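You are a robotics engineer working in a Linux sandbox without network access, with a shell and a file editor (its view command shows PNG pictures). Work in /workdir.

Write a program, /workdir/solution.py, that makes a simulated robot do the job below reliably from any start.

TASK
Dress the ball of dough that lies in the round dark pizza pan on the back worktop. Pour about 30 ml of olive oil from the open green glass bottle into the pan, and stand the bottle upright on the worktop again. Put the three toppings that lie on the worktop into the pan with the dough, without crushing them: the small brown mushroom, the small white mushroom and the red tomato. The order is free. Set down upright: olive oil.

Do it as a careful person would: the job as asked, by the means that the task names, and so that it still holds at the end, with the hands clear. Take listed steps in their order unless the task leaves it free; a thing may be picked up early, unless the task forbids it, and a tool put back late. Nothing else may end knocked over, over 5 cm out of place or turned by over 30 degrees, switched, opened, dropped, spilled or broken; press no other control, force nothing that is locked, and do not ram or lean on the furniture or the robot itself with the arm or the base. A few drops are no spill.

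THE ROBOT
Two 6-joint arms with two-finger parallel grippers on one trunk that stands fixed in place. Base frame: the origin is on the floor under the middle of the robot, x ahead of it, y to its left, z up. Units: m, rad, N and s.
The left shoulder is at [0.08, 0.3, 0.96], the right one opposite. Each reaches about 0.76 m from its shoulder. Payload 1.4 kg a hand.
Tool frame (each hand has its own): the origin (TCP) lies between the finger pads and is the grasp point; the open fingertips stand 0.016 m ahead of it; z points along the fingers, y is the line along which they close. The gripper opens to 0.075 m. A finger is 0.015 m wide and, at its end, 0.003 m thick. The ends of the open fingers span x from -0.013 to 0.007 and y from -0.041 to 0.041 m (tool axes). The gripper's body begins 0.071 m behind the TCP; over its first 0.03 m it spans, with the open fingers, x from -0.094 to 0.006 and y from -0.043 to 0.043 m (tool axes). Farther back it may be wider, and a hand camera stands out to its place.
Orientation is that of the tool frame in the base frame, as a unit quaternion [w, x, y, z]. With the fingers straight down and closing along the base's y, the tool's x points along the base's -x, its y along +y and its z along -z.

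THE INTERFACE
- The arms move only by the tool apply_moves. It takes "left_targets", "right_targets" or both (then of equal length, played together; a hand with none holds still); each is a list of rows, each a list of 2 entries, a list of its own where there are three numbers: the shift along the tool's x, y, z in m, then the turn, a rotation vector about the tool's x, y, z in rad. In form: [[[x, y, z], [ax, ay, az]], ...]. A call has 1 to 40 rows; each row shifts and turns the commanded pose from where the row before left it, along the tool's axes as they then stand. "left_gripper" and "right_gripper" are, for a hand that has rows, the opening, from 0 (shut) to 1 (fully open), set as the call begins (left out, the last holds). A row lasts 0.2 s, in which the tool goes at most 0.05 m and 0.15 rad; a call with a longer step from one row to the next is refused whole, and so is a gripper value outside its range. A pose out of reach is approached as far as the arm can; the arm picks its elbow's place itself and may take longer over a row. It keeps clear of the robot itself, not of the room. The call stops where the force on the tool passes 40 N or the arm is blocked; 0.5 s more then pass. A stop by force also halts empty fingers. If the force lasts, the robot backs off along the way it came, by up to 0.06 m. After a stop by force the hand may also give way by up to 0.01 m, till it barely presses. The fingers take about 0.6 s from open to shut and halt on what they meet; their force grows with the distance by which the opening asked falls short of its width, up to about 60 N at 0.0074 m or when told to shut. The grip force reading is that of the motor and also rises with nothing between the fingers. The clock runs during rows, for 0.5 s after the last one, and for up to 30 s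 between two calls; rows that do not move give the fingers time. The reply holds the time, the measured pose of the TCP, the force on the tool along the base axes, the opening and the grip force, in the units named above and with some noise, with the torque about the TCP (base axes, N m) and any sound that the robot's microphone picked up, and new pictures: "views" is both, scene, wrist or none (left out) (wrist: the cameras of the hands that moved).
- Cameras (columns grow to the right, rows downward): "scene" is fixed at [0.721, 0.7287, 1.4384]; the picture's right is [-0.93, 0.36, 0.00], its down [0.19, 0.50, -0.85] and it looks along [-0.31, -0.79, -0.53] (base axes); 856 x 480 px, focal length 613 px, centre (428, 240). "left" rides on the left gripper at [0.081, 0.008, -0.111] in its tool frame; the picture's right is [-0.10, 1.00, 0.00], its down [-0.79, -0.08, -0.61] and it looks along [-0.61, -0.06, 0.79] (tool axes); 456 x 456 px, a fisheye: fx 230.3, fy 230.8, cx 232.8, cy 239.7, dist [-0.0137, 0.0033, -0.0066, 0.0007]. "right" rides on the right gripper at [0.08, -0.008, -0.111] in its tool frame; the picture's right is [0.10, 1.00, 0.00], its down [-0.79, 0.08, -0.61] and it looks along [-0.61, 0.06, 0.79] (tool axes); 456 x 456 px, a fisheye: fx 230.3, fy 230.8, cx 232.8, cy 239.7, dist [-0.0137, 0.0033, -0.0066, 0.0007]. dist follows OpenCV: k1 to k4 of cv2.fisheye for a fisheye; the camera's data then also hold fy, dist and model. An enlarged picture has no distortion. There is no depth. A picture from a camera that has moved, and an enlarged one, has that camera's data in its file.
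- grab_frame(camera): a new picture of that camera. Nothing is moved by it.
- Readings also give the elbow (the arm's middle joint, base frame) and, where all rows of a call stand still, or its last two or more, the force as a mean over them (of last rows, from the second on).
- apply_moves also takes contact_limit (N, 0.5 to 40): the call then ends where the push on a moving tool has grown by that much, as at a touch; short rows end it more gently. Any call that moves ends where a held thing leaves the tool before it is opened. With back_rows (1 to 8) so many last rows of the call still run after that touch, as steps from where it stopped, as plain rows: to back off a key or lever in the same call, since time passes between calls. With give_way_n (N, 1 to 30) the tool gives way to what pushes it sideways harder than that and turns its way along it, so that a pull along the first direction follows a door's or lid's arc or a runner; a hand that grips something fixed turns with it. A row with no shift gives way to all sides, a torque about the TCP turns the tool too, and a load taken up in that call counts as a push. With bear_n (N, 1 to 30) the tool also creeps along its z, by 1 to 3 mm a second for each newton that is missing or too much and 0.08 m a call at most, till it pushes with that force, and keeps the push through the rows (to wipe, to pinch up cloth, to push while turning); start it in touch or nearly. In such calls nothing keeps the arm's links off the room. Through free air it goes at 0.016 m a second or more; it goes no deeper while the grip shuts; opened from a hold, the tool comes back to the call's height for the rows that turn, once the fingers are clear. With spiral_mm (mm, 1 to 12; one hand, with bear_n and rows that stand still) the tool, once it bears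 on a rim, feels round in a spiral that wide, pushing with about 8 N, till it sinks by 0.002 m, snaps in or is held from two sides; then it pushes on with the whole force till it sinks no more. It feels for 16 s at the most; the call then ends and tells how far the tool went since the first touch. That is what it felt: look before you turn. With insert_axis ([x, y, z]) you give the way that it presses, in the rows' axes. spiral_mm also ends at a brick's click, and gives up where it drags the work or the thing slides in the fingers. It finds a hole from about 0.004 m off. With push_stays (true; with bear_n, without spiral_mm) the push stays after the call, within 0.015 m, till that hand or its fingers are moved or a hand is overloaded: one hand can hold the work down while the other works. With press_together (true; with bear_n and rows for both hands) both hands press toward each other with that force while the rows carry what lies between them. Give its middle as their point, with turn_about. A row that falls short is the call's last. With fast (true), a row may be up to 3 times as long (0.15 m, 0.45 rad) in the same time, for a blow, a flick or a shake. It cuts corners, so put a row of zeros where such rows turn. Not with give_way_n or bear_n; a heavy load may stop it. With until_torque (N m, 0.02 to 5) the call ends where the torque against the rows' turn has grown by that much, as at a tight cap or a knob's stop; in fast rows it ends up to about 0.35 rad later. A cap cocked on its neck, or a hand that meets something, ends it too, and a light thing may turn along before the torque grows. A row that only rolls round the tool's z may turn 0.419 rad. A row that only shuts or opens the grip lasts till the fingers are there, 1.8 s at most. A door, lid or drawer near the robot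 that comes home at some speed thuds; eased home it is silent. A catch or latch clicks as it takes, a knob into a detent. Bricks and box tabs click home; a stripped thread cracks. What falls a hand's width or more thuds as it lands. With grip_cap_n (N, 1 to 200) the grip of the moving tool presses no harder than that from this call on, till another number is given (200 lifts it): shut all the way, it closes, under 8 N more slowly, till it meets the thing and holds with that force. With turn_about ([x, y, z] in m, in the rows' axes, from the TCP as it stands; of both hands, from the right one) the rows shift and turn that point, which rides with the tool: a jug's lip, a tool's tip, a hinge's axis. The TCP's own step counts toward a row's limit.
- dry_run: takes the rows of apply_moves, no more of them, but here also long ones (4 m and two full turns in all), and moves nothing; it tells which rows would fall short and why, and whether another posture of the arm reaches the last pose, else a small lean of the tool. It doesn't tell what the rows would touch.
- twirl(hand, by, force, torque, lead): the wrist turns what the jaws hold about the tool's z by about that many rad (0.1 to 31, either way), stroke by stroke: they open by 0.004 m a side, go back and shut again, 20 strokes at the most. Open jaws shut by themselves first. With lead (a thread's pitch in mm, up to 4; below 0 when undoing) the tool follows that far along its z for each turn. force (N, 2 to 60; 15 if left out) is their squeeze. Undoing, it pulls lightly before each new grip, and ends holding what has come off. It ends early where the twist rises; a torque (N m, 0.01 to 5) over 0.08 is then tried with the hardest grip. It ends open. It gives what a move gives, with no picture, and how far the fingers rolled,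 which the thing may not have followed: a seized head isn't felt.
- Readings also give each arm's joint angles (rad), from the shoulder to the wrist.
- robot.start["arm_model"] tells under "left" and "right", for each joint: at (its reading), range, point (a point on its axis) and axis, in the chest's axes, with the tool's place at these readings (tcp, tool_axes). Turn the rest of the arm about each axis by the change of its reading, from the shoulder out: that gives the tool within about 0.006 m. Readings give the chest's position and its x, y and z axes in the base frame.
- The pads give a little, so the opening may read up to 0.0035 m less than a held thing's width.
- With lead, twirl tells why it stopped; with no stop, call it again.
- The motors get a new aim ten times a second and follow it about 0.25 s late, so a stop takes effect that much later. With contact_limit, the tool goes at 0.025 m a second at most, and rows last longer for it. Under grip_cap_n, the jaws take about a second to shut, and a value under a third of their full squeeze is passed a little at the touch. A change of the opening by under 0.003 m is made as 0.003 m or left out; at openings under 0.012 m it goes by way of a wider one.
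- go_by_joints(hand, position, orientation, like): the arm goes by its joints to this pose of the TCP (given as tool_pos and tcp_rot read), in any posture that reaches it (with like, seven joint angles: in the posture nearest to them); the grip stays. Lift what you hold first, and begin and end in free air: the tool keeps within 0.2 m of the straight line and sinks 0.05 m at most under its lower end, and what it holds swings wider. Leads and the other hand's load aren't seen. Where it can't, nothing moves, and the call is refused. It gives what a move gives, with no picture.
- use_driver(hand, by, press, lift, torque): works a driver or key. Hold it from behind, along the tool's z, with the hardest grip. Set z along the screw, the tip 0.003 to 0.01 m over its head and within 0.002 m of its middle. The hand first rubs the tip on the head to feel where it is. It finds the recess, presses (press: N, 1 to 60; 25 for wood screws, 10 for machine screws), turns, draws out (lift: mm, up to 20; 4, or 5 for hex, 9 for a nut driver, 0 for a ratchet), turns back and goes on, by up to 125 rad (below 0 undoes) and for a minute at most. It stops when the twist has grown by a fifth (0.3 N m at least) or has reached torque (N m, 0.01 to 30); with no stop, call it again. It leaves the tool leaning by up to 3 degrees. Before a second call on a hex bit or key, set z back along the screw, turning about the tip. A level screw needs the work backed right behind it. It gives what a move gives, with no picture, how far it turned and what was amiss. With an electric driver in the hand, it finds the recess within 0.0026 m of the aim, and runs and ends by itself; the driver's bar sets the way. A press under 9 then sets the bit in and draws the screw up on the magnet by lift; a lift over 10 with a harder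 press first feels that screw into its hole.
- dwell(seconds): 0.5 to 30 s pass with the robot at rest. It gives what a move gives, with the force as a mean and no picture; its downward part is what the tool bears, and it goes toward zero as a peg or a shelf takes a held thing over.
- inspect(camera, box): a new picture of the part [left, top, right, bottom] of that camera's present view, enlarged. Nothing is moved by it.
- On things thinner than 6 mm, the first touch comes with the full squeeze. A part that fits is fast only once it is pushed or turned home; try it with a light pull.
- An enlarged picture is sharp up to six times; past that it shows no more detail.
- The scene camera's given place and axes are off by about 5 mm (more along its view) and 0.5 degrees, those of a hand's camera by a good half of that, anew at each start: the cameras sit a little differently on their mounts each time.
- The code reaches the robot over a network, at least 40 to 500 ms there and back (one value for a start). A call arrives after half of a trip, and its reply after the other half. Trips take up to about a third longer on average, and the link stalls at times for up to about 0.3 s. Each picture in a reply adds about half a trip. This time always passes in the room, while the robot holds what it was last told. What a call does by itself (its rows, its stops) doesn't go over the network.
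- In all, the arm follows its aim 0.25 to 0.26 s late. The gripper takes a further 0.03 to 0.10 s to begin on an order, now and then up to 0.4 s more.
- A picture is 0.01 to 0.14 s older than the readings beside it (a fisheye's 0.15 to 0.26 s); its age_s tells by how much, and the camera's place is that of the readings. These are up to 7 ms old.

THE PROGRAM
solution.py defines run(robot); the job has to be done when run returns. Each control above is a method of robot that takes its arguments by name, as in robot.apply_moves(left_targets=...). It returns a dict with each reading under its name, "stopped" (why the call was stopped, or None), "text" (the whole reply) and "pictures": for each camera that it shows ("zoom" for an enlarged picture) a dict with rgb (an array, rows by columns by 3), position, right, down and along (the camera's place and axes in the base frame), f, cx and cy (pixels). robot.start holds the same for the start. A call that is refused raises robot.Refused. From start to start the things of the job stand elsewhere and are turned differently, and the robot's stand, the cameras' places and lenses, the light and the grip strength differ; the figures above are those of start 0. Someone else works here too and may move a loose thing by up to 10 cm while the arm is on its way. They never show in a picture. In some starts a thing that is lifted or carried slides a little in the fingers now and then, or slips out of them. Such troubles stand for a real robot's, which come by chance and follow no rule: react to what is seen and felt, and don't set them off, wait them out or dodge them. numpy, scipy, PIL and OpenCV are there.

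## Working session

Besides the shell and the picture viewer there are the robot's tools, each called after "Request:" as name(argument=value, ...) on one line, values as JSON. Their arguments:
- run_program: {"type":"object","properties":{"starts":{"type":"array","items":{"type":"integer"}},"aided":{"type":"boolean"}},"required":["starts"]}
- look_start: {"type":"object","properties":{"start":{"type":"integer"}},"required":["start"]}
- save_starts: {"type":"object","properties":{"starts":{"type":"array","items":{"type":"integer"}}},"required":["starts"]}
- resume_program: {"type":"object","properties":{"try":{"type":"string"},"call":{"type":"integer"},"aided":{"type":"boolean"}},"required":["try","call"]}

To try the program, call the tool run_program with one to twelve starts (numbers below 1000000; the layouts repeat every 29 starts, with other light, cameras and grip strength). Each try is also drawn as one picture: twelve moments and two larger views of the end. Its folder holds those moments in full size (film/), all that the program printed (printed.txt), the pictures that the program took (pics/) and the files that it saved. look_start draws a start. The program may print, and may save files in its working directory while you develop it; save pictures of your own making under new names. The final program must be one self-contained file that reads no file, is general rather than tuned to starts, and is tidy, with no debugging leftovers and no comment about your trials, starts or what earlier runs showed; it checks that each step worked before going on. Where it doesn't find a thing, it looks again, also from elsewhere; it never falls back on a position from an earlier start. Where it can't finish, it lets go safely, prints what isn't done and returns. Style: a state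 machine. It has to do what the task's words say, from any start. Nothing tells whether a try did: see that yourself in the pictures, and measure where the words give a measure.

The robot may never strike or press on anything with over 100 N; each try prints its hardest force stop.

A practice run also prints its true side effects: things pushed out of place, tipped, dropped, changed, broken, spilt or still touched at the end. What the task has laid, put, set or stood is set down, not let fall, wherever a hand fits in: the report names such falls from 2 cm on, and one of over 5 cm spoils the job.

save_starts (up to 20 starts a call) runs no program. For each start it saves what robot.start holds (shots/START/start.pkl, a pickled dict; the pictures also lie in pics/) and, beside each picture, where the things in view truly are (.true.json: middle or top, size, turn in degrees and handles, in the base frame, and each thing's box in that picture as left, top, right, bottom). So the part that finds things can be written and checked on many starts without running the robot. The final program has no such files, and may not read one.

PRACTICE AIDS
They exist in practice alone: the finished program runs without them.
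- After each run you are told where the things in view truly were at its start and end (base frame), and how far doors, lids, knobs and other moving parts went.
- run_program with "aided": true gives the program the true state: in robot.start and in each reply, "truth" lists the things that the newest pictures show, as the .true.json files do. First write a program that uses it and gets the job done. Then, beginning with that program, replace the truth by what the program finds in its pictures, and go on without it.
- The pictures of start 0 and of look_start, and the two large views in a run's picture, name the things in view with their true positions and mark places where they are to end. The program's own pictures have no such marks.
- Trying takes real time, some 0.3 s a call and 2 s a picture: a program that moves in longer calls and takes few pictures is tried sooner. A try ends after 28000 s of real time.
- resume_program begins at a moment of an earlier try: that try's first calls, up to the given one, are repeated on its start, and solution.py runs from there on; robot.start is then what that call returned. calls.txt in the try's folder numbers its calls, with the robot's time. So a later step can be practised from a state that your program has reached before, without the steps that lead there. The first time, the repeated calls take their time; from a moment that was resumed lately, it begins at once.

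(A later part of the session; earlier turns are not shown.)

Request:
run_program(starts=[213,214,215,216,217,218,219,220,221,222,223,224], aided=false)

```text
start 213: the program ran to its end; ended at 315 s after 246 calls; force stops 0; side effects: none; picture: runs/033_start213/film.png
truly, at the start (base frame, m): olive oil bottle middle [0.578, 0.312, 0.919], turned 9.0 degrees; pizza pan middle [0.52, 0.0, 0.831], turned -90.0 degrees; back counter worktop top [0.598, -0.305, 0.82], turned -90.0 degrees; mushroom middle [0.395, 0.236, 0.842], turned -155.0 degrees; mushroom middle [0.349, -0.26, 0.842], turned -26.0 degrees; tomato middle [0.637, -0.242, 0.846], turned 5.0 degrees; lid middle [0.55, 0.4, 0.828], turned -90.0 degrees; pepper mill middle [0.623, 0.241, 0.871], turned -90.0 degrees; pepper mill head middle [0.623, 0.241, 0.943], turned to 0.0 degrees (shut 0.0, open 360.0); caper jar middle [0.707, 0.39, 0.886], turned -140.0 degrees; dough ball middle [0.52, 0.0, 0.844]; lid middle [0.707, 0.39, 0.949], turned -140.0 degrees; mixer bowl middle [0.53, 0.617, 0.936], turned -90.0 degrees; second left back counter drawer middle [0.538, 0.484, 0.581], slid to 0.0 (shut 0.0, open 0.455); stand mixer middle [0.6, 0.635, 0.932], turned -90.0 degrees; middle back counter cupboard door middle [0.347, -0.403, 0.47], turned to 0.0 degrees (shut 0.0, open 94.0)
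truly, at the end (base frame, m): olive oil bottle middle [0.579, 0.306, 0.919], turned 9.0 degrees; pizza pan middle [0.52, 0.0, 0.831], turned -90.0 degrees; back counter worktop top [0.598, -0.305, 0.82], turned -90.0 degrees; mushroom middle [0.474, 0.088, 0.846], turned -172.0 degrees; mushroom middle [0.47, -0.085, 0.846], turned 8.0 degrees; tomato middle [0.416, 0.002, 0.85], turned 20.0 degrees; pepper mill head middle [0.623, 0.241, 0.943], turned to 0.0 degrees (shut 0.0, open 360.0); lid middle [0.55, 0.4, 0.828], turned -90.0 degrees; pepper mill middle [0.623, 0.241, 0.871], turned -90.0 degrees
truly, parts that move: pepper mill head turns from 0 (shut) to 360 (open) degrees: 0 at the start, 0 to 0 on the way, 0 at the end; second left back counter drawer slides from 0 (shut) to 455 (open) mm: 0 at the start, 0 to 0 on the way, 0 at the end; middle back counter cupboard door turns from 0 (shut) to 94 (open) degrees: 0 at the start, 0 to 0 on the way, 0 at the end; stand mixer speed dial turns from 0 (shut) to 120 (open) degrees: 0 at the start, 0 to 0 on the way, 0 at the end; stand mixer beater turns from 0 (shut) to 180 (open) degrees: 0 at the start, 0 to 0 on the way, 0 at the end; stand mixer head turns from 0 (shut) to 50 (open) degrees: -0 at the start, -0 to -0 on the way, -0 at the end; top left back counter drawer slides from 0 (shut) to 455 (open) mm: 0 at the start, 0 to 0 on the way, 0 at the end; left back counter cupboard door turns from 0 (shut) to 94 (open) degrees: 0 at the start, 0 to 0 on the way, 0 at the end
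Done, with about 28 ml of oil.

start 214: the program ran to its end; ended at 375 s after 255 calls; force stops 0; side effects: none; picture: runs/033_start214/film.png
truly, at the start (base frame, m): olive oil bottle middle [0.628, 0.352, 0.919], turned 133.0 degrees; pizza pan middle [0.67, 0.0, 0.831], turned -90.0 degrees; back counter worktop top [0.748, -0.305, 0.82], turned -90.0 degrees; mushroom middle [0.483, 0.28, 0.842], turned -74.0 degrees; mushroom middle [0.566, -0.349, 0.842], turned 62.0 degrees; tomato middle [0.731, -0.354, 0.846], turned -77.0 degrees; mixer bowl middle [0.68, 0.617, 0.936], turned -90.0 degrees; stand mixer beater middle [0.68, 0.635, 0.951], turned to 0.0 degrees (shut 0.0, open 180.0); lid middle [0.7, 0.4, 0.828], turned -90.0 degrees; top left back counter drawer middle [0.688, 0.484, 0.709], slid to 0.0 (shut 0.0, open 0.455); dough ball middle [0.67, 0.0, 0.844]; middle back counter cupboard door middle [0.497, -0.403, 0.47], turned to 0.0 degrees (shut 0.0, open 94.0)
truly, at the end (base frame, m): olive oil bottle middle [0.628, 0.346, 0.919], turned 133.0 degrees; pizza pan middle [0.67, 0.0, 0.831], turned -90.0 degrees; back counter worktop top [0.748, -0.305, 0.82], turned -90.0 degrees; mushroom middle [0.647, 0.098, 0.846], turned -103.0 degrees; mushroom middle [0.599, -0.074, 0.846], turned 90.0 degrees; tomato middle [0.573, 0.02, 0.85], turned -58.0 degrees
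truly, parts that move: stand mixer beater turns from 0 (shut) to 180 (open) degrees: 0 at the start, 0 to 0 on the way, 0 at the end; top left back counter drawer slides from 0 (shut) to 455 (open) mm: 0 at the start, 0 to 0 on the way, 0 at the end; middle back counter cupboard door turns from 0 (shut) to 94 (open) degrees: 0 at the start, 0 to 0 on the way, 0 at the end; pepper mill head turns from 0 (shut) to 360 (open) degrees: 0 at the start, 0 to 0 on the way, 0 at the end; stand mixer speed dial turns from 0 (shut) to 120 (open) degrees: 0 at the start, 0 to 0 on the way, 0 at the end; stand mixer head turns from 0 (shut) to 50 (open) degrees: -0 at the start, -0 to -0 on the way, -0 at the end; left back counter cupboard door turns from 0 (shut) to 94 (open) degrees: 0 at the start, 0 to 0 on the way, 0 at the end; second left back counter drawer slides from 0 (shut) to 455 (open) mm: 0 at the start, 0 to 0 on the way, 0 at the end
Done, with about 30 ml of oil.

start 215: the program ran to its end; ended at 325 s after 274 calls; force stops 0; side effects: none; picture: runs/033_start215/film.png
truly, at the start (base frame, m): olive oil bottle middle [0.551, 0.36, 0.919], turned -58.0 degrees; pizza pan middle [0.62, 0.0, 0.831], turned -90.0 degrees; back counter worktop top [0.698, -0.305, 0.82], turned -90.0 degrees; mushroom middle [0.6, 0.23, 0.842], turned 63.0 degrees; mushroom middle [0.517, -0.307, 0.842], turned -126.0 degrees; tomato middle [0.637, -0.344, 0.846], turned 88.0 degrees; mixer bowl middle [0.63, 0.617, 0.936], turned -90.0 degrees; stand mixer beater middle [0.63, 0.635, 0.951], turned to 0.0 degrees (shut 0.0, open 180.0); lid middle [0.65, 0.4, 0.828], turned -90.0 degrees; top left back counter drawer middle [0.638, 0.484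, 0.709], slid to 0.0 (shut 0.0, open 0.455); dough ball middle [0.62, 0.0, 0.844]; stand mixer middle [0.7, 0.635, 0.932], turned -90.0 degrees; middle back counter cupboard door middle [0.447, -0.403, 0.47], turned to 0.0 degrees (shut 0.0, open 94.0); second left back counter drawer middle [0.638, 0.484, 0.581], slid to 0.0 (shut 0.0, open 0.455); stand mixer head middle [0.711, 0.635, 1.106], turned to -0.0 degrees (shut 0.0, open 50.0)
truly, at the end (base frame, m): olive oil bottle middle [0.552, 0.359, 0.919], turned -58.0 degrees; pizza pan middle [0.62, 0.0, 0.831], turned -90.0 degrees; back counter worktop top [0.698, -0.305, 0.82], turned -90.0 degrees; mushroom middle [0.575, 0.089, 0.846], turned 18.0 degrees; mushroom middle [0.57, -0.089, 0.846], turned -102.0 degrees; tomato middle [0.518, -0.002, 0.85], turned 126.0 degrees
truly, parts that move: stand mixer beater turns from 0 (shut) to 180 (open) degrees: 0 at the start, 0 to 0 on the way, 0 at the end; top left back counter drawer slides from 0 (shut) to 455 (open) mm: 0 at the start, 0 to 0 on the way, 0 at the end; middle back counter cupboard door turns from 0 (shut) to 94 (open) degrees: 0 at the start, 0 to 0 on the way, 0 at the end; second left back counter drawer slides from 0 (shut) to 455 (open) mm: 0 at the start, 0 to 0 on the way, 0 at the end; stand mixer head turns from 0 (shut) to 50 (open) degrees: -0 at the start, -0 to -0 on the way, -0 at the end; pepper mill head turns from 0 (shut) to 360 (open) degrees: 0 at the start, 0 to 0 on the way, 0 at the end; stand mixer speed dial turns from 0 (shut) to 120 (open) degrees: 0 at the start, 0 to 0 on the way, 0 at the end; left back counter cupboard door turns from 0 (shut) to 94 (open) degrees: 0 at the start, 0 to 0 on the way, 0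 at the end
Done, with about 29 ml of oil.

start 216: the program ran to its end; ended at 395 s after 260 calls; force stops 0; side effects: none; picture: runs/033_start216/film.png
truly, at the start (base frame, m): olive oil bottle middle [0.598, 0.311, 0.919], turned 152.0 degrees; pizza pan middle [0.62, 0.05, 0.831], turned -90.0 degrees; back counter worktop top [0.698, -0.255, 0.82], turned -90.0 degrees; mushroom middle [0.444, 0.354, 0.842], turned 137.0 degrees; mushroom middle [0.551, -0.231, 0.842], turned 172.0 degrees; tomato middle [0.667, -0.294, 0.846], turned 135.0 degrees; lid middle [0.65, 0.45, 0.828], turned -90.0 degrees; pepper mill middle [0.723, 0.291, 0.871], turned -90.0 degrees; pepper mill head middle [0.723, 0.291, 0.943], turned to 0.0 degrees (shut 0.0, open 360.0); dough ball middle [0.62, 0.05, 0.844]; top left back counter drawer middle [0.638, 0.534, 0.709], slid to 0.0 (shut 0.0, open 0.455); middle back counter cupboard door middle [0.447, -0.353, 0.47], turned to 0.0 degrees (shut 0.0, open 94.0); caper jar middle [0.807, 0.44, 0.886], turned -140.0 degrees; lid middle [0.807, 0.44, 0.949], turned -140.0 degrees; mixer bowl middle [0.63, 0.667, 0.936], turned -90.0 degrees
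truly, at the end (base frame, m): olive oil bottle middle [0.6, 0.306, 0.919], turned 150.0 degrees; pizza pan middle [0.62, 0.05, 0.831], turned -90.0 degrees; back counter worktop top [0.698, -0.255, 0.82], turned -90.0 degrees; mushroom middle [0.6, 0.144, 0.846], turned 95.0 degrees; mushroom middle [0.55, -0.025, 0.846], turned -166.0 degrees; tomato middle [0.521, 0.069, 0.85], turned 155.0 degrees
truly, parts that move: pepper mill head turns from 0 (shut) to 360 (open) degrees: 0 at the start, 0 to 0 on the way, 0 at the end; top left back counter drawer slides from 0 (shut) to 455 (open) mm: 0 at the start, 0 to 0 on the way, 0 at the end; middle back counter cupboard door turns from 0 (shut) to 94 (open) degrees: 0 at the start, 0 to 0 on the way, 0 at the end; stand mixer beater turns from 0 (shut) to 180 (open) degrees: 0 at the start, 0 to 0 on the way, 0 at the end; stand mixer speed dial turns from 0 (shut) to 120 (open) degrees: 0 at the start, 0 to 0 on the way, 0 at the end; second left back counter drawer slides from 0 (shut) to 455 (open) mm: 0 at the start, 0 to 0 on the way, 0 at the end; left back counter cupboard door turns from 0 (shut) to 94 (open) degrees: 0 at the start, 0 to 0 on the way, 0 at the end
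Done, with about 29 ml of oil.

start 217: the program ran to its end; ended at 335 s after 253 calls; force stops 0; side effects: none; picture: runs/033_start217/film.png
truly, at the start (base frame, m): olive oil bottle middle [0.59, 0.286, 0.919], turned 33.0 degrees; pizza pan middle [0.57, 0.05, 0.831], turned -90.0 degrees; back counter worktop top [0.648, -0.255, 0.82], turned -90.0 degrees; mushroom middle [0.468, 0.379, 0.842], turned 27.0 degrees; mushroom middle [0.393, -0.246, 0.842], turned -178.0 degrees; tomato middle [0.645, -0.209, 0.846], turned 36.0 degrees; lid middle [0.6, 0.45, 0.828], turned -90.0 degrees; pepper mill middle [0.673, 0.291, 0.871], turned -90.0 degrees; pepper mill head middle [0.673, 0.291, 0.943], turned to 0.0 degrees (shut 0.0, open 360.0); dough ball middle [0.57, 0.05, 0.844]; top left back counter drawer middle [0.588, 0.534, 0.709], slid to 0.0 (shut 0.0, open 0.455); caper jar middle [0.757, 0.44, 0.886], turned -140.0 degrees; lid middle [0.757, 0.44, 0.949], turned -140.0 degrees; middle back counter cupboard door middle [0.397, -0.353, 0.47], turned to 0.0 degrees (shut 0.0, open 94.0); mixer bowl middle [0.58, 0.667, 0.936], turned -90.0 degrees; second left back counter drawer middle [0.588, 0.534, 0.581], slid to 0.0 (shut 0.0, open 0.455)
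truly, at the end (base frame, m): olive oil bottle middle [0.588, 0.281, 0.919], turned 33.0 degrees; pizza pan middle [0.57, 0.05, 0.831], turned -90.0 degrees; back counter worktop top [0.648, -0.255, 0.82], turned -90.0 degrees; mushroom middle [0.524, 0.138, 0.846], turned -4.0 degrees; mushroom middle [0.52, -0.041, 0.846], turned -158.0 degrees; tomato middle [0.471, 0.051, 0.85], turned 49.0 degrees; pepper mill head middle [0.673, 0.291, 0.943], turned to 0.0 degrees (shut 0.0, open 360.0)
truly, parts that move: pepper mill head turns from 0 (shut) to 360 (open) degrees: 0 at the start, 0 to 0 on the way, 0 at the end; top left back counter drawer slides from 0 (shut) to 455 (open) mm: 0 at the start, 0 to 0 on the way, 0 at the end; middle back counter cupboard door turns from 0 (shut) to 94 (open) degrees: 0 at the start, 0 to 0 on the way, 0 at the end; second left back counter drawer slides from 0 (shut) to 455 (open) mm: 0 at the start, 0 to 0 on the way, 0 at the end; stand mixer speed dial turns from 0 (shut) to 120 (open) degrees: 0 at the start, 0 to 0 on the way, 0 at the end; stand mixer beater turns from 0 (shut) to 180 (open) degrees: 0 at the start, 0 to 0 on the way, 0 at the end; stand mixer head turns from 0 (shut) to 50 (open) degrees: -0 at the start, -0 to -0 on the way, -0 at the end; left back counter cupboard door turns from 0 (shut) to 94 (open) degrees: 0 at the start, 0 to 0 on the way, 0 at the end
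Done, with about 30 ml of oil.

start 218: the program ran to its end; ended at 384 s after 244 calls; force stops 0; side effects: none; picture: runs/033_start218/film.png
truly, at the start (base frame, m): olive oil bottle middle [0.4, 0.281, 0.919], turned -84.0 degrees; pizza pan middle [0.52, 0.05, 0.831], turned -90.0 degrees; back counter worktop top [0.598, -0.255, 0.82], turned -90.0 degrees; mushroom middle [0.396, 0.394, 0.842], turned 167.0 degrees; mushroom middle [0.434, -0.245, 0.842], turned 122.0 degrees; tomato middle [0.651, -0.267, 0.846], turned -63.0 degrees; pepper mill middle [0.623, 0.291, 0.871], turned -90.0 degrees; pepper mill head middle [0.623, 0.291, 0.943], turned to 0.0 degrees (shut 0.0, open 360.0); lid middle [0.55, 0.45, 0.828], turned -90.0 degrees; caper jar middle [0.707, 0.44, 0.886], turned -140.0 degrees; dough ball middle [0.52, 0.05, 0.844]; lid middle [0.707, 0.44, 0.949], turned -140.0 degrees; mixer bowl middle [0.53, 0.667, 0.936], turned -90.0 degrees; stand mixer middle [0.6, 0.685, 0.932], turned -90.0 degrees
truly, at the end (base frame, m): olive oil bottle middle [0.402, 0.279, 0.919], turned -84.0 degrees; pizza pan middle [0.52, 0.05, 0.831], turned -90.0 degrees; back counter worktop top [0.598, -0.255, 0.82], turned -90.0 degrees; mushroom middle [0.47, 0.133, 0.846], turned 99.0 degrees; mushroom middle [0.472, -0.04, 0.846], turned 146.0 degrees; tomato middle [0.418, 0.05, 0.85], turned -42.0 degrees; pepper mill head middle [0.623, 0.291, 0.943], turned to 0.0 degrees (shut 0.0, open 360.0); pepper mill middle [0.623, 0.291, 0.871], turned -90.0 degrees; lid middle [0.55, 0.45, 0.828], turned -90.0 degrees; dough ball middle [0.52, 0.05, 0.844]
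truly, parts that move: pepper mill head turns from 0 (shut) to 360 (open) degrees: 0 at the start, 0 to 0 on the way, 0 at the end; top left back counter drawer slides from 0 (shut) to 455 (open) mm: 0 at the start, 0 to 0 on the way, 0 at the end; stand mixer beater turns from 0 (shut) to 180 (open) degrees: 0 at the start, 0 to 0 on the way, 0 at the end; second left back counter drawer slides from 0 (shut) to 455 (open) mm: 0 at the start, 0 to 0 on the way, 0 at the end; middle back counter cupboard door turns from 0 (shut) to 94 (open) degrees: 0 at the start, 0 to 0 on the way, 0 at the end; left back counter cupboard door turns from 0 (shut) to 94 (open) degrees: 0 at the start, 0 to 0 on the way, 0 at the end; stand mixer head turns from 0 (shut) to 50 (open) degrees: -0 at the start, -0 to -0 on the way, -0 at the end
Done, with about 29 ml of oil.

start 219: the program ran to its end; ended at 377 s after 246 calls; force stops 0; side effects: none; picture: runs/033_start219/film.png
truly, at the start (base frame, m): olive oil bottle middle [0.498, 0.332, 0.919], turned -142.0 degrees; pizza pan middle [0.57, 0.05, 0.831], turned -90.0 degrees; back counter worktop top [0.648, -0.255, 0.82], turned -90.0 degrees; mushroom middle [0.407, 0.3, 0.842], turned 139.0 degrees; mushroom middle [0.4, -0.186, 0.842], turned -14.0 degrees; tomato middle [0.554, -0.295, 0.846], turned -168.0 degrees; lid middle [0.6, 0.45, 0.828], turned -90.0 degrees; dough ball middle [0.57, 0.05, 0.844]; pepper mill middle [0.673, 0.291, 0.871], turned -90.0 degrees; pepper mill head middle [0.673, 0.291, 0.943], turned to 0.0 degrees (shut 0.0, open 360.0); top left back counter drawer middle [0.588, 0.534, 0.709], slid to 0.0 (shut 0.0, open 0.455); middle back counter cupboard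 door middle [0.397, -0.353, 0.47], turned to 0.0 degrees (shut 0.0, open 94.0)
truly, at the end (base frame, m): olive oil bottle middle [0.499, 0.33, 0.919], turned -142.0 degrees; pizza pan middle [0.57, 0.05, 0.831], turned -90.0 degrees; back counter worktop top [0.648, -0.255, 0.82], turned -90.0 degrees; mushroom middle [0.518, 0.131, 0.846], turned 104.0 degrees; mushroom middle [0.528, -0.043, 0.846], turned -2.0 degrees; tomato middle [0.47, 0.044, 0.85], turned -146.0 degrees; pepper mill head middle [0.673, 0.291, 0.943], turned to 0.0 degrees (shut 0.0, open 360.0)
truly, parts that move: pepper mill head turns from 0 (shut) to 360 (open) degrees: 0 at the start, 0 to 0 on the way, 0 at the end; top left back counter drawer slides from 0 (shut) to 455 (open) mm: 0 at the start, 0 to 0 on the way, 0 at the end; middle back counter cupboard door turns from 0 (shut) to 94 (open) degrees: 0 at the start, 0 to 0 on the way, 0 at the end; stand mixer beater turns from 0 (shut) to 180 (open) degrees: 0 at the start, 0 to 0 on the way, 0 at the end; stand mixer speed dial turns from 0 (shut) to 120 (open) degrees: 0 at the start, 0 to 0 on the way, 0 at the end; stand mixer head turns from 0 (shut) to 50 (open) degrees: -0 at the start, -0 to -0 on the way, -0 at the end; left back counter cupboard door turns from 0 (shut) to 94 (open) degrees: 0 at the start, 0 to 0 on the way, 0 at the end; second left back counter drawer slides from 0 (shut) to 455 (open) mm: 0 at the start, 0 to 0 on the way, 0 at the end
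Done, with about 31 ml of oil.

start 220: the program ran to its end; ended at 365 s after 251 calls; force stops 0; side effects: none; picture: runs/033_start220/film.png
truly, at the start (base frame, m): olive oil bottle middle [0.54, 0.228, 0.919], turned 56.0 degrees; pizza pan middle [0.57, -0.05, 0.831], turned -90.0 degrees; back counter worktop top [0.648, -0.355, 0.82], turned -90.0 degrees; mushroom middle [0.397, 0.222, 0.842], turned -27.0 degrees; mushroom middle [0.429, -0.333, 0.842], turned -34.0 degrees; tomato middle [0.592, -0.3, 0.846], turned -56.0 degrees; lid middle [0.6, 0.35, 0.828], turned -90.0 degrees; top left back counter drawer middle [0.588, 0.434, 0.709], slid to 0.0 (shut 0.0, open 0.455); pepper mill middle [0.673, 0.191, 0.871], turned -90.0 degrees; pepper mill head middle [0.673, 0.191, 0.943], turned to 0.0 degrees (shut 0.0, open 360.0); dough ball middle [0.57, -0.05, 0.844]; mixer bowl middle [0.58, 0.567, 0.936], turned -90.0 degrees; stand mixer beater middle [0.58, 0.585, 0.951], turned to 0.0 degrees (shut 0.0, open 180.0); caper jar middle [0.757, 0.34, 0.886], turned -140.0 degrees; lid middle [0.757, 0.34, 0.949], turned -140.0 degrees; second left back counter drawer middle [0.588, 0.434, 0.581], slid to 0.0 (shut 0.0, open 0.455)
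truly, at the end (base frame, m): olive oil bottle middle [0.539, 0.225, 0.919], turned 56.0 degrees; pizza pan middle [0.57, -0.05, 0.831], turned -90.0 degrees; back counter worktop top [0.648, -0.355, 0.82], turned -90.0 degrees; mushroom middle [0.529, 0.041, 0.846], turned -43.0 degrees; mushroom middle [0.519, -0.139, 0.846], turned -9.0 degrees; tomato middle [0.469, -0.051, 0.85], turned -25.0 degrees; pepper mill head middle [0.673, 0.191, 0.943], turned to 0.0 degrees (shut 0.0, open 360.0); lid middle [0.6, 0.35, 0.828], turned -90.0 degrees; stand mixer beater middle [0.58, 0.585, 0.951], turned to 0.0 degrees (shut 0.0, open 180.0)
truly, parts that move: top left back counter drawer slides from 0 (shut) to 455 (open) mm: 0 at the start, 0 to 0 on the way, 0 at the end; pepper mill head turns from 0 (shut) to 360 (open) degrees: 0 at the start, 0 to 0 on the way, 0 at the end; stand mixer beater turns from 0 (shut) to 180 (open) degrees: 0 at the start, 0 to 0 on the way, 0 at the end; second left back counter drawer slides from 0 (shut) to 455 (open) mm: 0 at the start, 0 to 0 on the way, 0 at the end; middle back counter cupboard door turns from 0 (shut) to 94 (open) degrees: 0 at the start, 0 to 0 on the way, 0 at the end; stand mixer speed dial turns from 0 (shut) to 120 (open) degrees: 0 at the start, 0 to 0 on the way, 0 at the end; stand mixer head turns from 0 (shut) to 50 (open) degrees: -0 at the start, -0 to -0 on the way, -0 at the end; left back counter cupboard door turns from 0 (shut) to 94 (open) degrees: 0 at the start, 0 to 0 on the way, 0 at the end
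Done, with about 29 ml of oil.

start 221: the program ran to its end; ended at 366 s after 265 calls; force stops 0; side effects: none; picture: runs/033_start221/film.png
truly, at the start (base frame, m): olive oil bottle middle [0.652, 0.316, 0.919], turned 89.0 degrees; pizza pan middle [0.57, 0.0, 0.831], turned -90.0 degrees; back counter worktop top [0.648, -0.305, 0.82], turned -90.0 degrees; mushroom middle [0.507, 0.233, 0.842], turned -74.0 degrees; mushroom middle [0.447, -0.244, 0.842], turned -173.0 degrees; tomato middle [0.603, -0.278, 0.846], turned 153.0 degrees; lid middle [0.6, 0.4, 0.828], turned -90.0 degrees; pepper mill middle [0.673, 0.241, 0.871], turned -90.0 degrees; pepper mill head middle [0.673, 0.241, 0.943], turned to 0.0 degrees (shut 0.0, open 360.0); top left back counter drawer middle [0.588, 0.484, 0.709], slid to 0.0 (shut 0.0, open 0.455); dough ball middle [0.57, 0.0, 0.844]; caper jar middle [0.757, 0.39, 0.886], turned -140.0 degrees; lid middle [0.757, 0.39, 0.949], turned -140.0 degrees; mixer bowl middle [0.58, 0.617, 0.936], turned -90.0 degrees; second left back counter drawer middle [0.588, 0.484, 0.581], slid to 0.0 (shut 0.0, open 0.455); middle back counter cupboard door middle [0.397, -0.403, 0.47], turned to 0.0 degrees (shut 0.0, open 94.0)
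truly, at the end (base frame, m): olive oil bottle middle [0.648, 0.32, 0.919], turned 89.0 degrees; pizza pan middle [0.57, 0.0, 0.831], turned -90.0 degrees; back counter worktop top [0.648, -0.305, 0.82], turned -90.0 degrees; mushroom middle [0.546, 0.097, 0.846], turned -107.0 degrees; mushroom middle [0.505, -0.082, 0.846], turned -154.0 degrees; tomato middle [0.477, 0.016, 0.85], turned 167.0 degrees; pepper mill head middle [0.673, 0.241, 0.943], turned to 0.0 degrees (shut 0.0, open 360.0); lid middle [0.6, 0.4, 0.828], turned -90.0 degrees
truly, parts that move: pepper mill head turns from 0 (shut) to 360 (open) degrees: 0 at the start, 0 to 0 on the way, 0 at the end; top left back counter drawer slides from 0 (shut) to 455 (open) mm: 0 at the start, 0 to 0 on the way, 0 at the end; second left back counter drawer slides from 0 (shut) to 455 (open) mm: 0 at the start, 0 to 0 on the way, 0 at the end; middle back counter cupboard door turns from 0 (shut) to 94 (open) degrees: 0 at the start, 0 to 0 on the way, 0 at the end; stand mixer speed dial turns from 0 (shut) to 120 (open) degrees: 0 at the start, 0 to 0 on the way, 0 at the end; stand mixer beater turns from 0 (shut) to 180 (open) degrees: 0 at the start, 0 to 0 on the way, 0 at the end; stand mixer head turns from 0 (shut) to 50 (open) degrees: -0 at the start, -0 to -0 on the way, -0 at the end; left back counter cupboard door turns from 0 (shut) to 94 (open) degrees: 0 at the start, 0 to 0 on the way, 0 at the end
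Done, with about 29 ml of oil.

start 222: the program ran to its end; ended at 314 s after 269 calls; force stops 0; side effects: none; picture: runs/033_start222/film.png
truly, at the start (base frame, m): olive oil bottle middle [0.539, 0.25, 0.919], turned -74.0 degrees; pizza pan middle [0.57, 0.0, 0.831], turned -90.0 degrees; back counter worktop top [0.648, -0.305, 0.82], turned -90.0 degrees; mushroom middle [0.4, 0.22, 0.842], turned -152.0 degrees; mushroom middle [0.426, -0.27, 0.842], turned 96.0 degrees; tomato middle [0.625, -0.325, 0.846], turned -100.0 degrees; pepper mill middle [0.673, 0.241, 0.871], turned -90.0 degrees; pepper mill head middle [0.673, 0.241, 0.943], turned to 0.0 degrees (shut 0.0, open 360.0); top left back counter drawer middle [0.588, 0.484, 0.709], slid to 0.0 (shut 0.0, open 0.455); dough ball middle [0.57, 0.0, 0.844]; caper jar middle [0.757, 0.39, 0.886], turned -140.0 degrees; lid middle [0.757, 0.39, 0.949], turned -140.0 degrees; mixer bowl middle [0.58, 0.617, 0.936], turned -90.0 degrees; stand mixer beater middle [0.58, 0.635, 0.951], turned to 0.0 degrees (shut 0.0, open 180.0); second left back counter drawer middle [0.588, 0.484, 0.581], slid to 0.0 (shut 0.0, open 0.455); middle back counter cupboard door middle [0.397, -0.403, 0.47], turned to 0.0 degrees (shut 0.0, open 94.0)
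truly, at the end (base frame, m): olive oil bottle middle [0.541, 0.246, 0.919], turned -76.0 degrees; pizza pan middle [0.57, 0.0, 0.831], turned -90.0 degrees; back counter worktop top [0.648, -0.305, 0.82], turned -90.0 degrees; mushroom middle [0.523, 0.081, 0.846], turned -162.0 degrees; mushroom middle [0.528, -0.096, 0.846], turned 117.0 degrees; tomato middle [0.471, -0.008, 0.85], turned -64.0 degrees; pepper mill head middle [0.673, 0.241, 0.943], turned to 0.0 degrees (shut 0.0, open 360.0); lid middle [0.6, 0.4, 0.828], turned -90.0 degrees
truly, parts that move: pepper mill head turns from 0 (shut) to 360 (open) degrees: 0 at the start, 0 to 0 on the way, 0 at the end; top left back counter drawer slides from 0 (shut) to 455 (open) mm: 0 at the start, 0 to 0 on the way, 0 at the end; stand mixer beater turns from 0 (shut) to 180 (open) degrees: 0 at the start, 0 to 0 on the way, 0 at the end; second left back counter drawer slides from 0 (shut) to 455 (open) mm: 0 at the start, 0 to 0 on the way, 0 at the end; middle back counter cupboard door turns from 0 (shut) to 94 (open) degrees: 0 at the start, 0 to 0 on the way, 0 at the end; stand mixer speed dial turns from 0 (shut) to 120 (open) degrees: 0 at the start, 0 to 0 on the way, 0 at the end; stand mixer head turns from 0 (shut) to 50 (open) degrees: -0 at the start, -0 to -0 on the way, -0 at the end; left back counter cupboard door turns from 0 (shut) to 94 (open) degrees: 0 at the start, 0 to 0 on the way, 0 at the end
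Done, with about 29 ml of oil.

start 223: the program ran to its end; ended at 328 s after 262 calls; force stops 0; side effects: none; picture: runs/033_start223/film.png
truly, at the start (base frame, m): olive oil bottle middle [0.598, 0.347, 0.919], turned 100.0 degrees; pizza pan middle [0.62, 0.05, 0.831], turned -90.0 degrees; back counter worktop top [0.698, -0.255, 0.82], turned -90.0 degrees; mushroom middle [0.483, 0.356, 0.842], turned -131.0 degrees; mushroom middle [0.439, -0.248, 0.842], turned -146.0 degrees; tomato middle [0.651, -0.253, 0.846], turned 75.0 degrees; mixer bowl middle [0.63, 0.667, 0.936], turned -90.0 degrees; stand mixer beater middle [0.63, 0.685, 0.951], turned to 0.0 degrees (shut 0.0, open 180.0); lid middle [0.65, 0.45, 0.828], turned -90.0 degrees; top left back counter drawer middle [0.638, 0.534, 0.709], slid to 0.0 (shut 0.0, open 0.455); dough ball middle [0.62, 0.05, 0.844]; middle back counter cupboard door middle [0.447, -0.353, 0.47], turned to 0.0 degrees (shut 0.0, open 94.0); second left back counter drawer middle [0.638, 0.534, 0.581], slid to 0.0 (shut 0.0, open 0.455)
truly, at the end (base frame, m): olive oil bottle middle [0.6, 0.346, 0.919], turned 99.0 degrees; pizza pan middle [0.62, 0.05, 0.831], turned -90.0 degrees; back counter worktop top [0.698, -0.255, 0.82], turned -90.0 degrees; mushroom middle [0.572, 0.135, 0.846], turned -156.0 degrees; mushroom middle [0.573, -0.037, 0.846], turned -127.0 degrees; tomato middle [0.52, 0.05, 0.85], turned 108.0 degrees
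truly, parts that move: stand mixer beater turns from 0 (shut) to 180 (open) degrees: 0 at the start, 0 to 0 on the way, 0 at the end; top left back counter drawer slides from 0 (shut) to 455 (open) mm: 0 at the start, 0 to 0 on the way, 0 at the end; middle back counter cupboard door turns from 0 (shut) to 94 (open) degrees: 0 at the start, 0 to 0 on the way, 0 at the end; second left back counter drawer slides from 0 (shut) to 455 (open) mm: 0 at the start, 0 to 0 on the way, 0 at the end; pepper mill head turns from 0 (shut) to 360 (open) degrees: 0 at the start, 0 to 0 on the way, 0 at the end; stand mixer speed dial turns from 0 (shut) to 120 (open) degrees: 0 at the start, 0 to 0 on the way, 0 at the end; stand mixer head turns from 0 (shut) to 50 (open) degrees: -0 at the start, -0 to -0 on the way, -0 at the end; left back counter cupboard door turns from 0 (shut) to 94 (open) degrees: 0 at the start, 0 to 0 on the way, 0 at the end
Done, with about 30 ml of oil.

start 224: the program ran to its end; ended at 333 s after 250 calls; force stops 0; side effects: none; picture: runs/033_start224/film.png
truly, at the start (base frame, m): olive oil bottle middle [0.464, 0.22, 0.919], turned 24.0 degrees; pizza pan middle [0.57, 0.0, 0.831], turned -90.0 degrees; back counter worktop top [0.648, -0.305, 0.82], turned -90.0 degrees; mushroom middle [0.458, 0.325, 0.842], turned -77.0 degrees; mushroom middle [0.402, -0.244, 0.842], turned -133.0 degrees; tomato middle [0.604, -0.289, 0.846], turned -84.0 degrees; lid middle [0.6, 0.4, 0.828], turned -90.0 degrees; dough ball middle [0.57, 0.0, 0.844]; pepper mill middle [0.673, 0.241, 0.871], turned -90.0 degrees; pepper mill head middle [0.673, 0.241, 0.943], turned to 0.0 degrees (shut 0.0, open 360.0); top left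 back counter drawer middle [0.588, 0.484, 0.709], slid to 0.0 (shut 0.0, open 0.455); middle back counter cupboard door middle [0.397, -0.403, 0.47], turned to 0.0 degrees (shut 0.0, open 94.0); mixer bowl middle [0.58, 0.617, 0.936], turned -90.0 degrees; stand mixer beater middle [0.58, 0.635, 0.951], turned to 0.0 degrees (shut 0.0, open 180.0)
truly, at the end (base frame, m): olive oil bottle middle [0.464, 0.22, 0.919], turned 24.0 degrees; pizza pan middle [0.57, 0.0, 0.831], turned -90.0 degrees; back counter worktop top [0.648, -0.305, 0.82], turned -90.0 degrees; mushroom middle [0.523, 0.086, 0.846], turned -47.0 degrees; mushroom middle [0.526, -0.087, 0.846], turned -118.0 degrees; tomato middle [0.471, 0.0, 0.85], turned -67.0 degrees; pepper mill head middle [0.673, 0.241, 0.943], turned to 0.0 degrees (shut 0.0, open 360.0); lid middle [0.6, 0.4, 0.828], turned -90.0 degrees
truly, parts that move: pepper mill head turns from 0 (shut) to 360 (open) degrees: 0 at the start, 0 to 0 on the way, 0 at the end; top left back counter drawer slides from 0 (shut) to 455 (open) mm: 0 at the start, 0 to 0 on the way, 0 at the end; middle back counter cupboard door turns from 0 (shut) to 94 (open) degrees: 0 at the start, 0 to 0 on the way, 0 at the end; stand mixer beater turns from 0 (shut) to 180 (open) degrees: 0 at the start, 0 to 0 on the way, 0 at the end; second left back counter drawer slides from 0 (shut) to 455 (open) mm: 0 at the start, 0 to 0 on the way, 0 at the end; left back counter cupboard door turns from 0 (shut) to 94 (open) degrees: 0 at the start, 0 to 0 on the way, 0 at the end; stand mixer head turns from 0 (shut) to 50 (open) degrees: -0 at the start, -0 to -0 on the way, -0 at the end
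Done, with about 33 ml of oil.
```

```bash
cd /workdir; cmp solution.py /tmp/sol_v2.py && echo same; ls runs | tail -15; python dev/lev4.py $(cd runs; ls -d 033_*)
```

```text
same
032_start208
032_start209
032_start211
033_start213
033_start214
033_start215
033_start216
033_start217
033_start218
033_start219
033_start220
033_start221
033_start222
033_start223
033_start224
```

View /workdir/view/a.png

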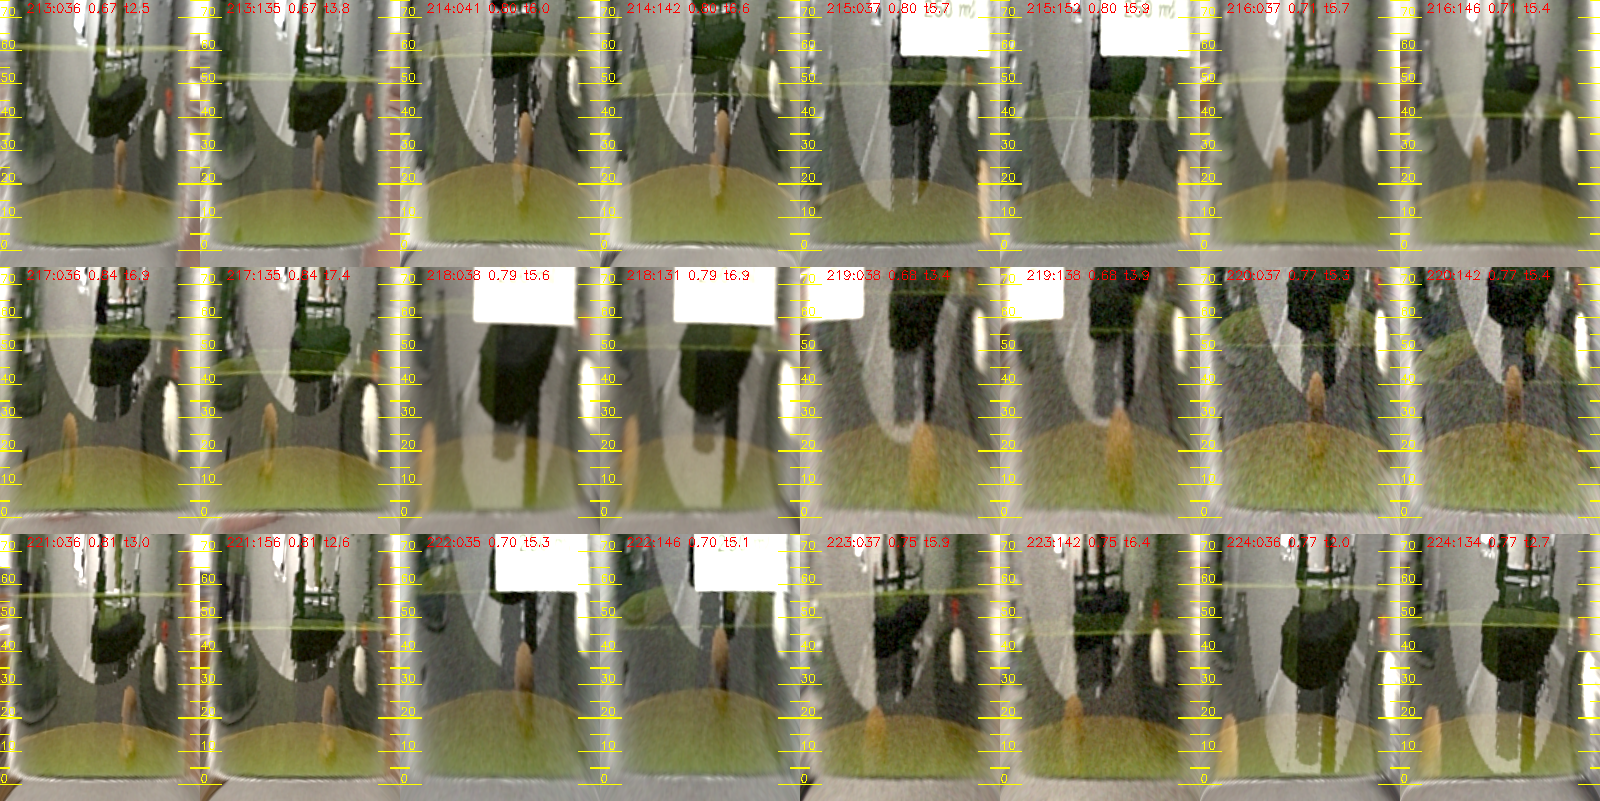

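```bash
cd /workdir; cat dev/lev4.py; echo ------; cat dev/lev3.py; echo -----; cat dev/ends.py; ls runs/033_start213 runs/033_start213/pics | head -80
```

```text
"""oil level in the hand, right after the lift and before the setting down, with one common fit"""
from lev3 import *
def held(run):
    F=sorted(glob.glob(f'runs/{run}/pics/*.png'));z=[k for k,f in enumerate(F) if 'zoom' in f];r=[k for k,f in enumerate(F) if 'right' in f and k<z[0]]
    pre=[f for f in F[:r[-3]] if 'left' in f][-1];post=[f for f in F[z[-1]:] if 'left' in f]
    post=[f for f in post[:6] if load(f).axes[2,2]>0.05][-2];P=[load(pre),load(post)];best=(0,);p=P[0];way=unit(p.axes[:,2]*[1,1,0])
    for dist in(.115,.13):
        for drop in(.045,.06,.075):
            f,a,q=measure_bottle(p,p.position+dist*way-drop*UP,UP,.008,.05,up_to=.085)
            if q>best[0]:best=q,f,a
    q,f,a=best;f,a=(f-p.position)@p.axes,a@p.axes
    return [(n,p,p.position+p.axes@f,p.axes@a,q) for n,p in zip((pre,post),P)]
if __name__=='__main__':
    ims=[]
    for run in sys.argv[1:]:
        for f,p,foot,a,q in held(run):
            im=rect(p,foot,a,z0=-.005,z1=.075,half=.03);cv2.putText(im,f'{run[9:]}:{f.split("/")[-1][:3]} {q:.2f} t{np.degrees(np.arccos(a[2])):.1f}',(26,12),0,.42,(0,0,255));ims.append(im)
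    while len(ims)%8:ims.append(0*ims[0])
    cv2.imwrite('view/a.png',np.vstack([np.hstack(ims[k:k+8]) for k in range(0,len(ims),8)]))
------
"""oil level before and after, from the saved pictures of a run (no log needed)"""
from lev import *
import glob,json
from PIL import Image
def load(f):
    d=json.load(open(f[:-4]+'.json'));d=d.get('camera',d);d['rgb']=np.array(Image.open(f).convert('RGB'));return Picture(d)
def fit(p):
    way=unit(p.axes[:,2]*[1,1,0]);best=(0,)
    for dist in(.165,.18,.195):
        for side in(-.02,0,.02):
            foot=at_height(p.position+dist*way+side*np.cross(UP,way),WORKTOP)
            f,a,q=measure_bottle(p,foot,UP,.012,.06)
            if q>best[0]:best=q,f,a
    return measure_bottle(p,*best[1:],.004,.02)
def pair(run):
    P=[(f,load(f)) for f in sorted(glob.glob(f'runs/{run}/pics/*_left.png'))];P=[(f,p) for f,p in P if p.axes[2,2]>0.05 and p.position[2]<0.99]
    two=P[0],P[-1];F=[fit(p) for f,p in two];a=unit(F[0][1]+F[1][1]);out=[]
    for (f,p),(foot,a0,q) in zip(two,F):
        foot=foot+BOTTLE_MIDDLE*(a0-a)
        for s in(.004,.002,.001): foot,_,q=measure_bottle(p,foot,a,s,1e-5)
        out.append((f,p,foot,a,q))
    return out
if __name__=='__main__':
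    ims=[]
    for run in sys.argv[1:]:
        for f,p,foot,a,q in pair(run):
            im=rect(p,foot,a,z0=-.005,z1=.085,half=.03);cv2.putText(im,f'{run[9:]}:{f.split("/")[-1][:3]} {q:.2f} d{1e3*np.linalg.norm((p.position-foot)[:2]):.0f} h{1e3*(p.position-foot)@a:.0f}',(26,12),0,.42,(255,255,255));ims.append(im)
    while len(ims)%6:ims.append(0*ims[0])
    cv2.imwrite('view/a.png',np.vstack([np.hstack(ims[k:k+6]) for k in range(0,len(ims),6)]))
-----
import sys,glob,cv2,numpy as np
ims=[]
for run in sys.argv[1:]:
    im=cv2.imread(sorted(glob.glob(f'runs/{run}/film/*'))[11]);h,w=im.shape[:2]
    im=cv2.resize(im[int(.12*h):int(.9*h),int(.25*w):int(.75*w)],(400,350));im=(255*(im/255)**.7).astype(np.uint8);cv2.putText(im,run,(4,14),0,.5,(0,255,255));ims.append(im)
while len(ims)%4:ims.append(0*ims[0])
cv2.imwrite('view/b.png',np.vstack([np.hstack(ims[k:k+4]) for k in range(0,len(ims),4)]))
runs/033_start213:
calls.txt
film
film.png
pics
printed.txt
solution.py

runs/033_start213/pics:
000_left.json
000_left.png
000_right.json
000_right.png
000_scene.json
000_scene.png
005_left.json
005_left.png
007_right.json
007_right.png
008_scene.json
008_scene.png
013_left.json
013_left.png
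017_left.json
017_left.png
021_left.json
021_left.png
028_left.json
028_left.png
036_left.json
036_left.png
038_right.json
038_right.png
043_left.json
043_left.png
045_right.json
045_right.png
052_right.json
052_right.png
053_zoom.json
053_zoom.png
056_zoom.json
056_zoom.png
058_zoom.json
058_zoom.png
060_zoom.json
060_zoom.png
062_zoom.json
062_zoom.png
064_zoom.json
064_zoom.png
067_zoom.json
067_zoom.png
069_zoom.json
069_zoom.png
071_zoom.json
071_zoom.png
073_zoom.json
073_zoom.png
075_zoom.json
075_zoom.png
078_zoom.json
078_zoom.png
080_zoom.json
080_zoom.png
082_zoom.json
082_zoom.png
084_zoom.json
084_zoom.png
086_zoom.json
086_zoom.png
089_zoom.json
089_zoom.png
091_zoom.json
091_zoom.png
093_zoom.json
093_zoom.png
095_zoom.json
095_zoom.png
097_zoom.json
```

```bash
cd /workdir; python dev/lev3.py $(cd runs; ls -d 033_*); python dev/ends.py $(cd runs; ls -d 033_*); cat runs/033_start213/printed.txt
```

```text
Done, with about 28 ml of oil.
```

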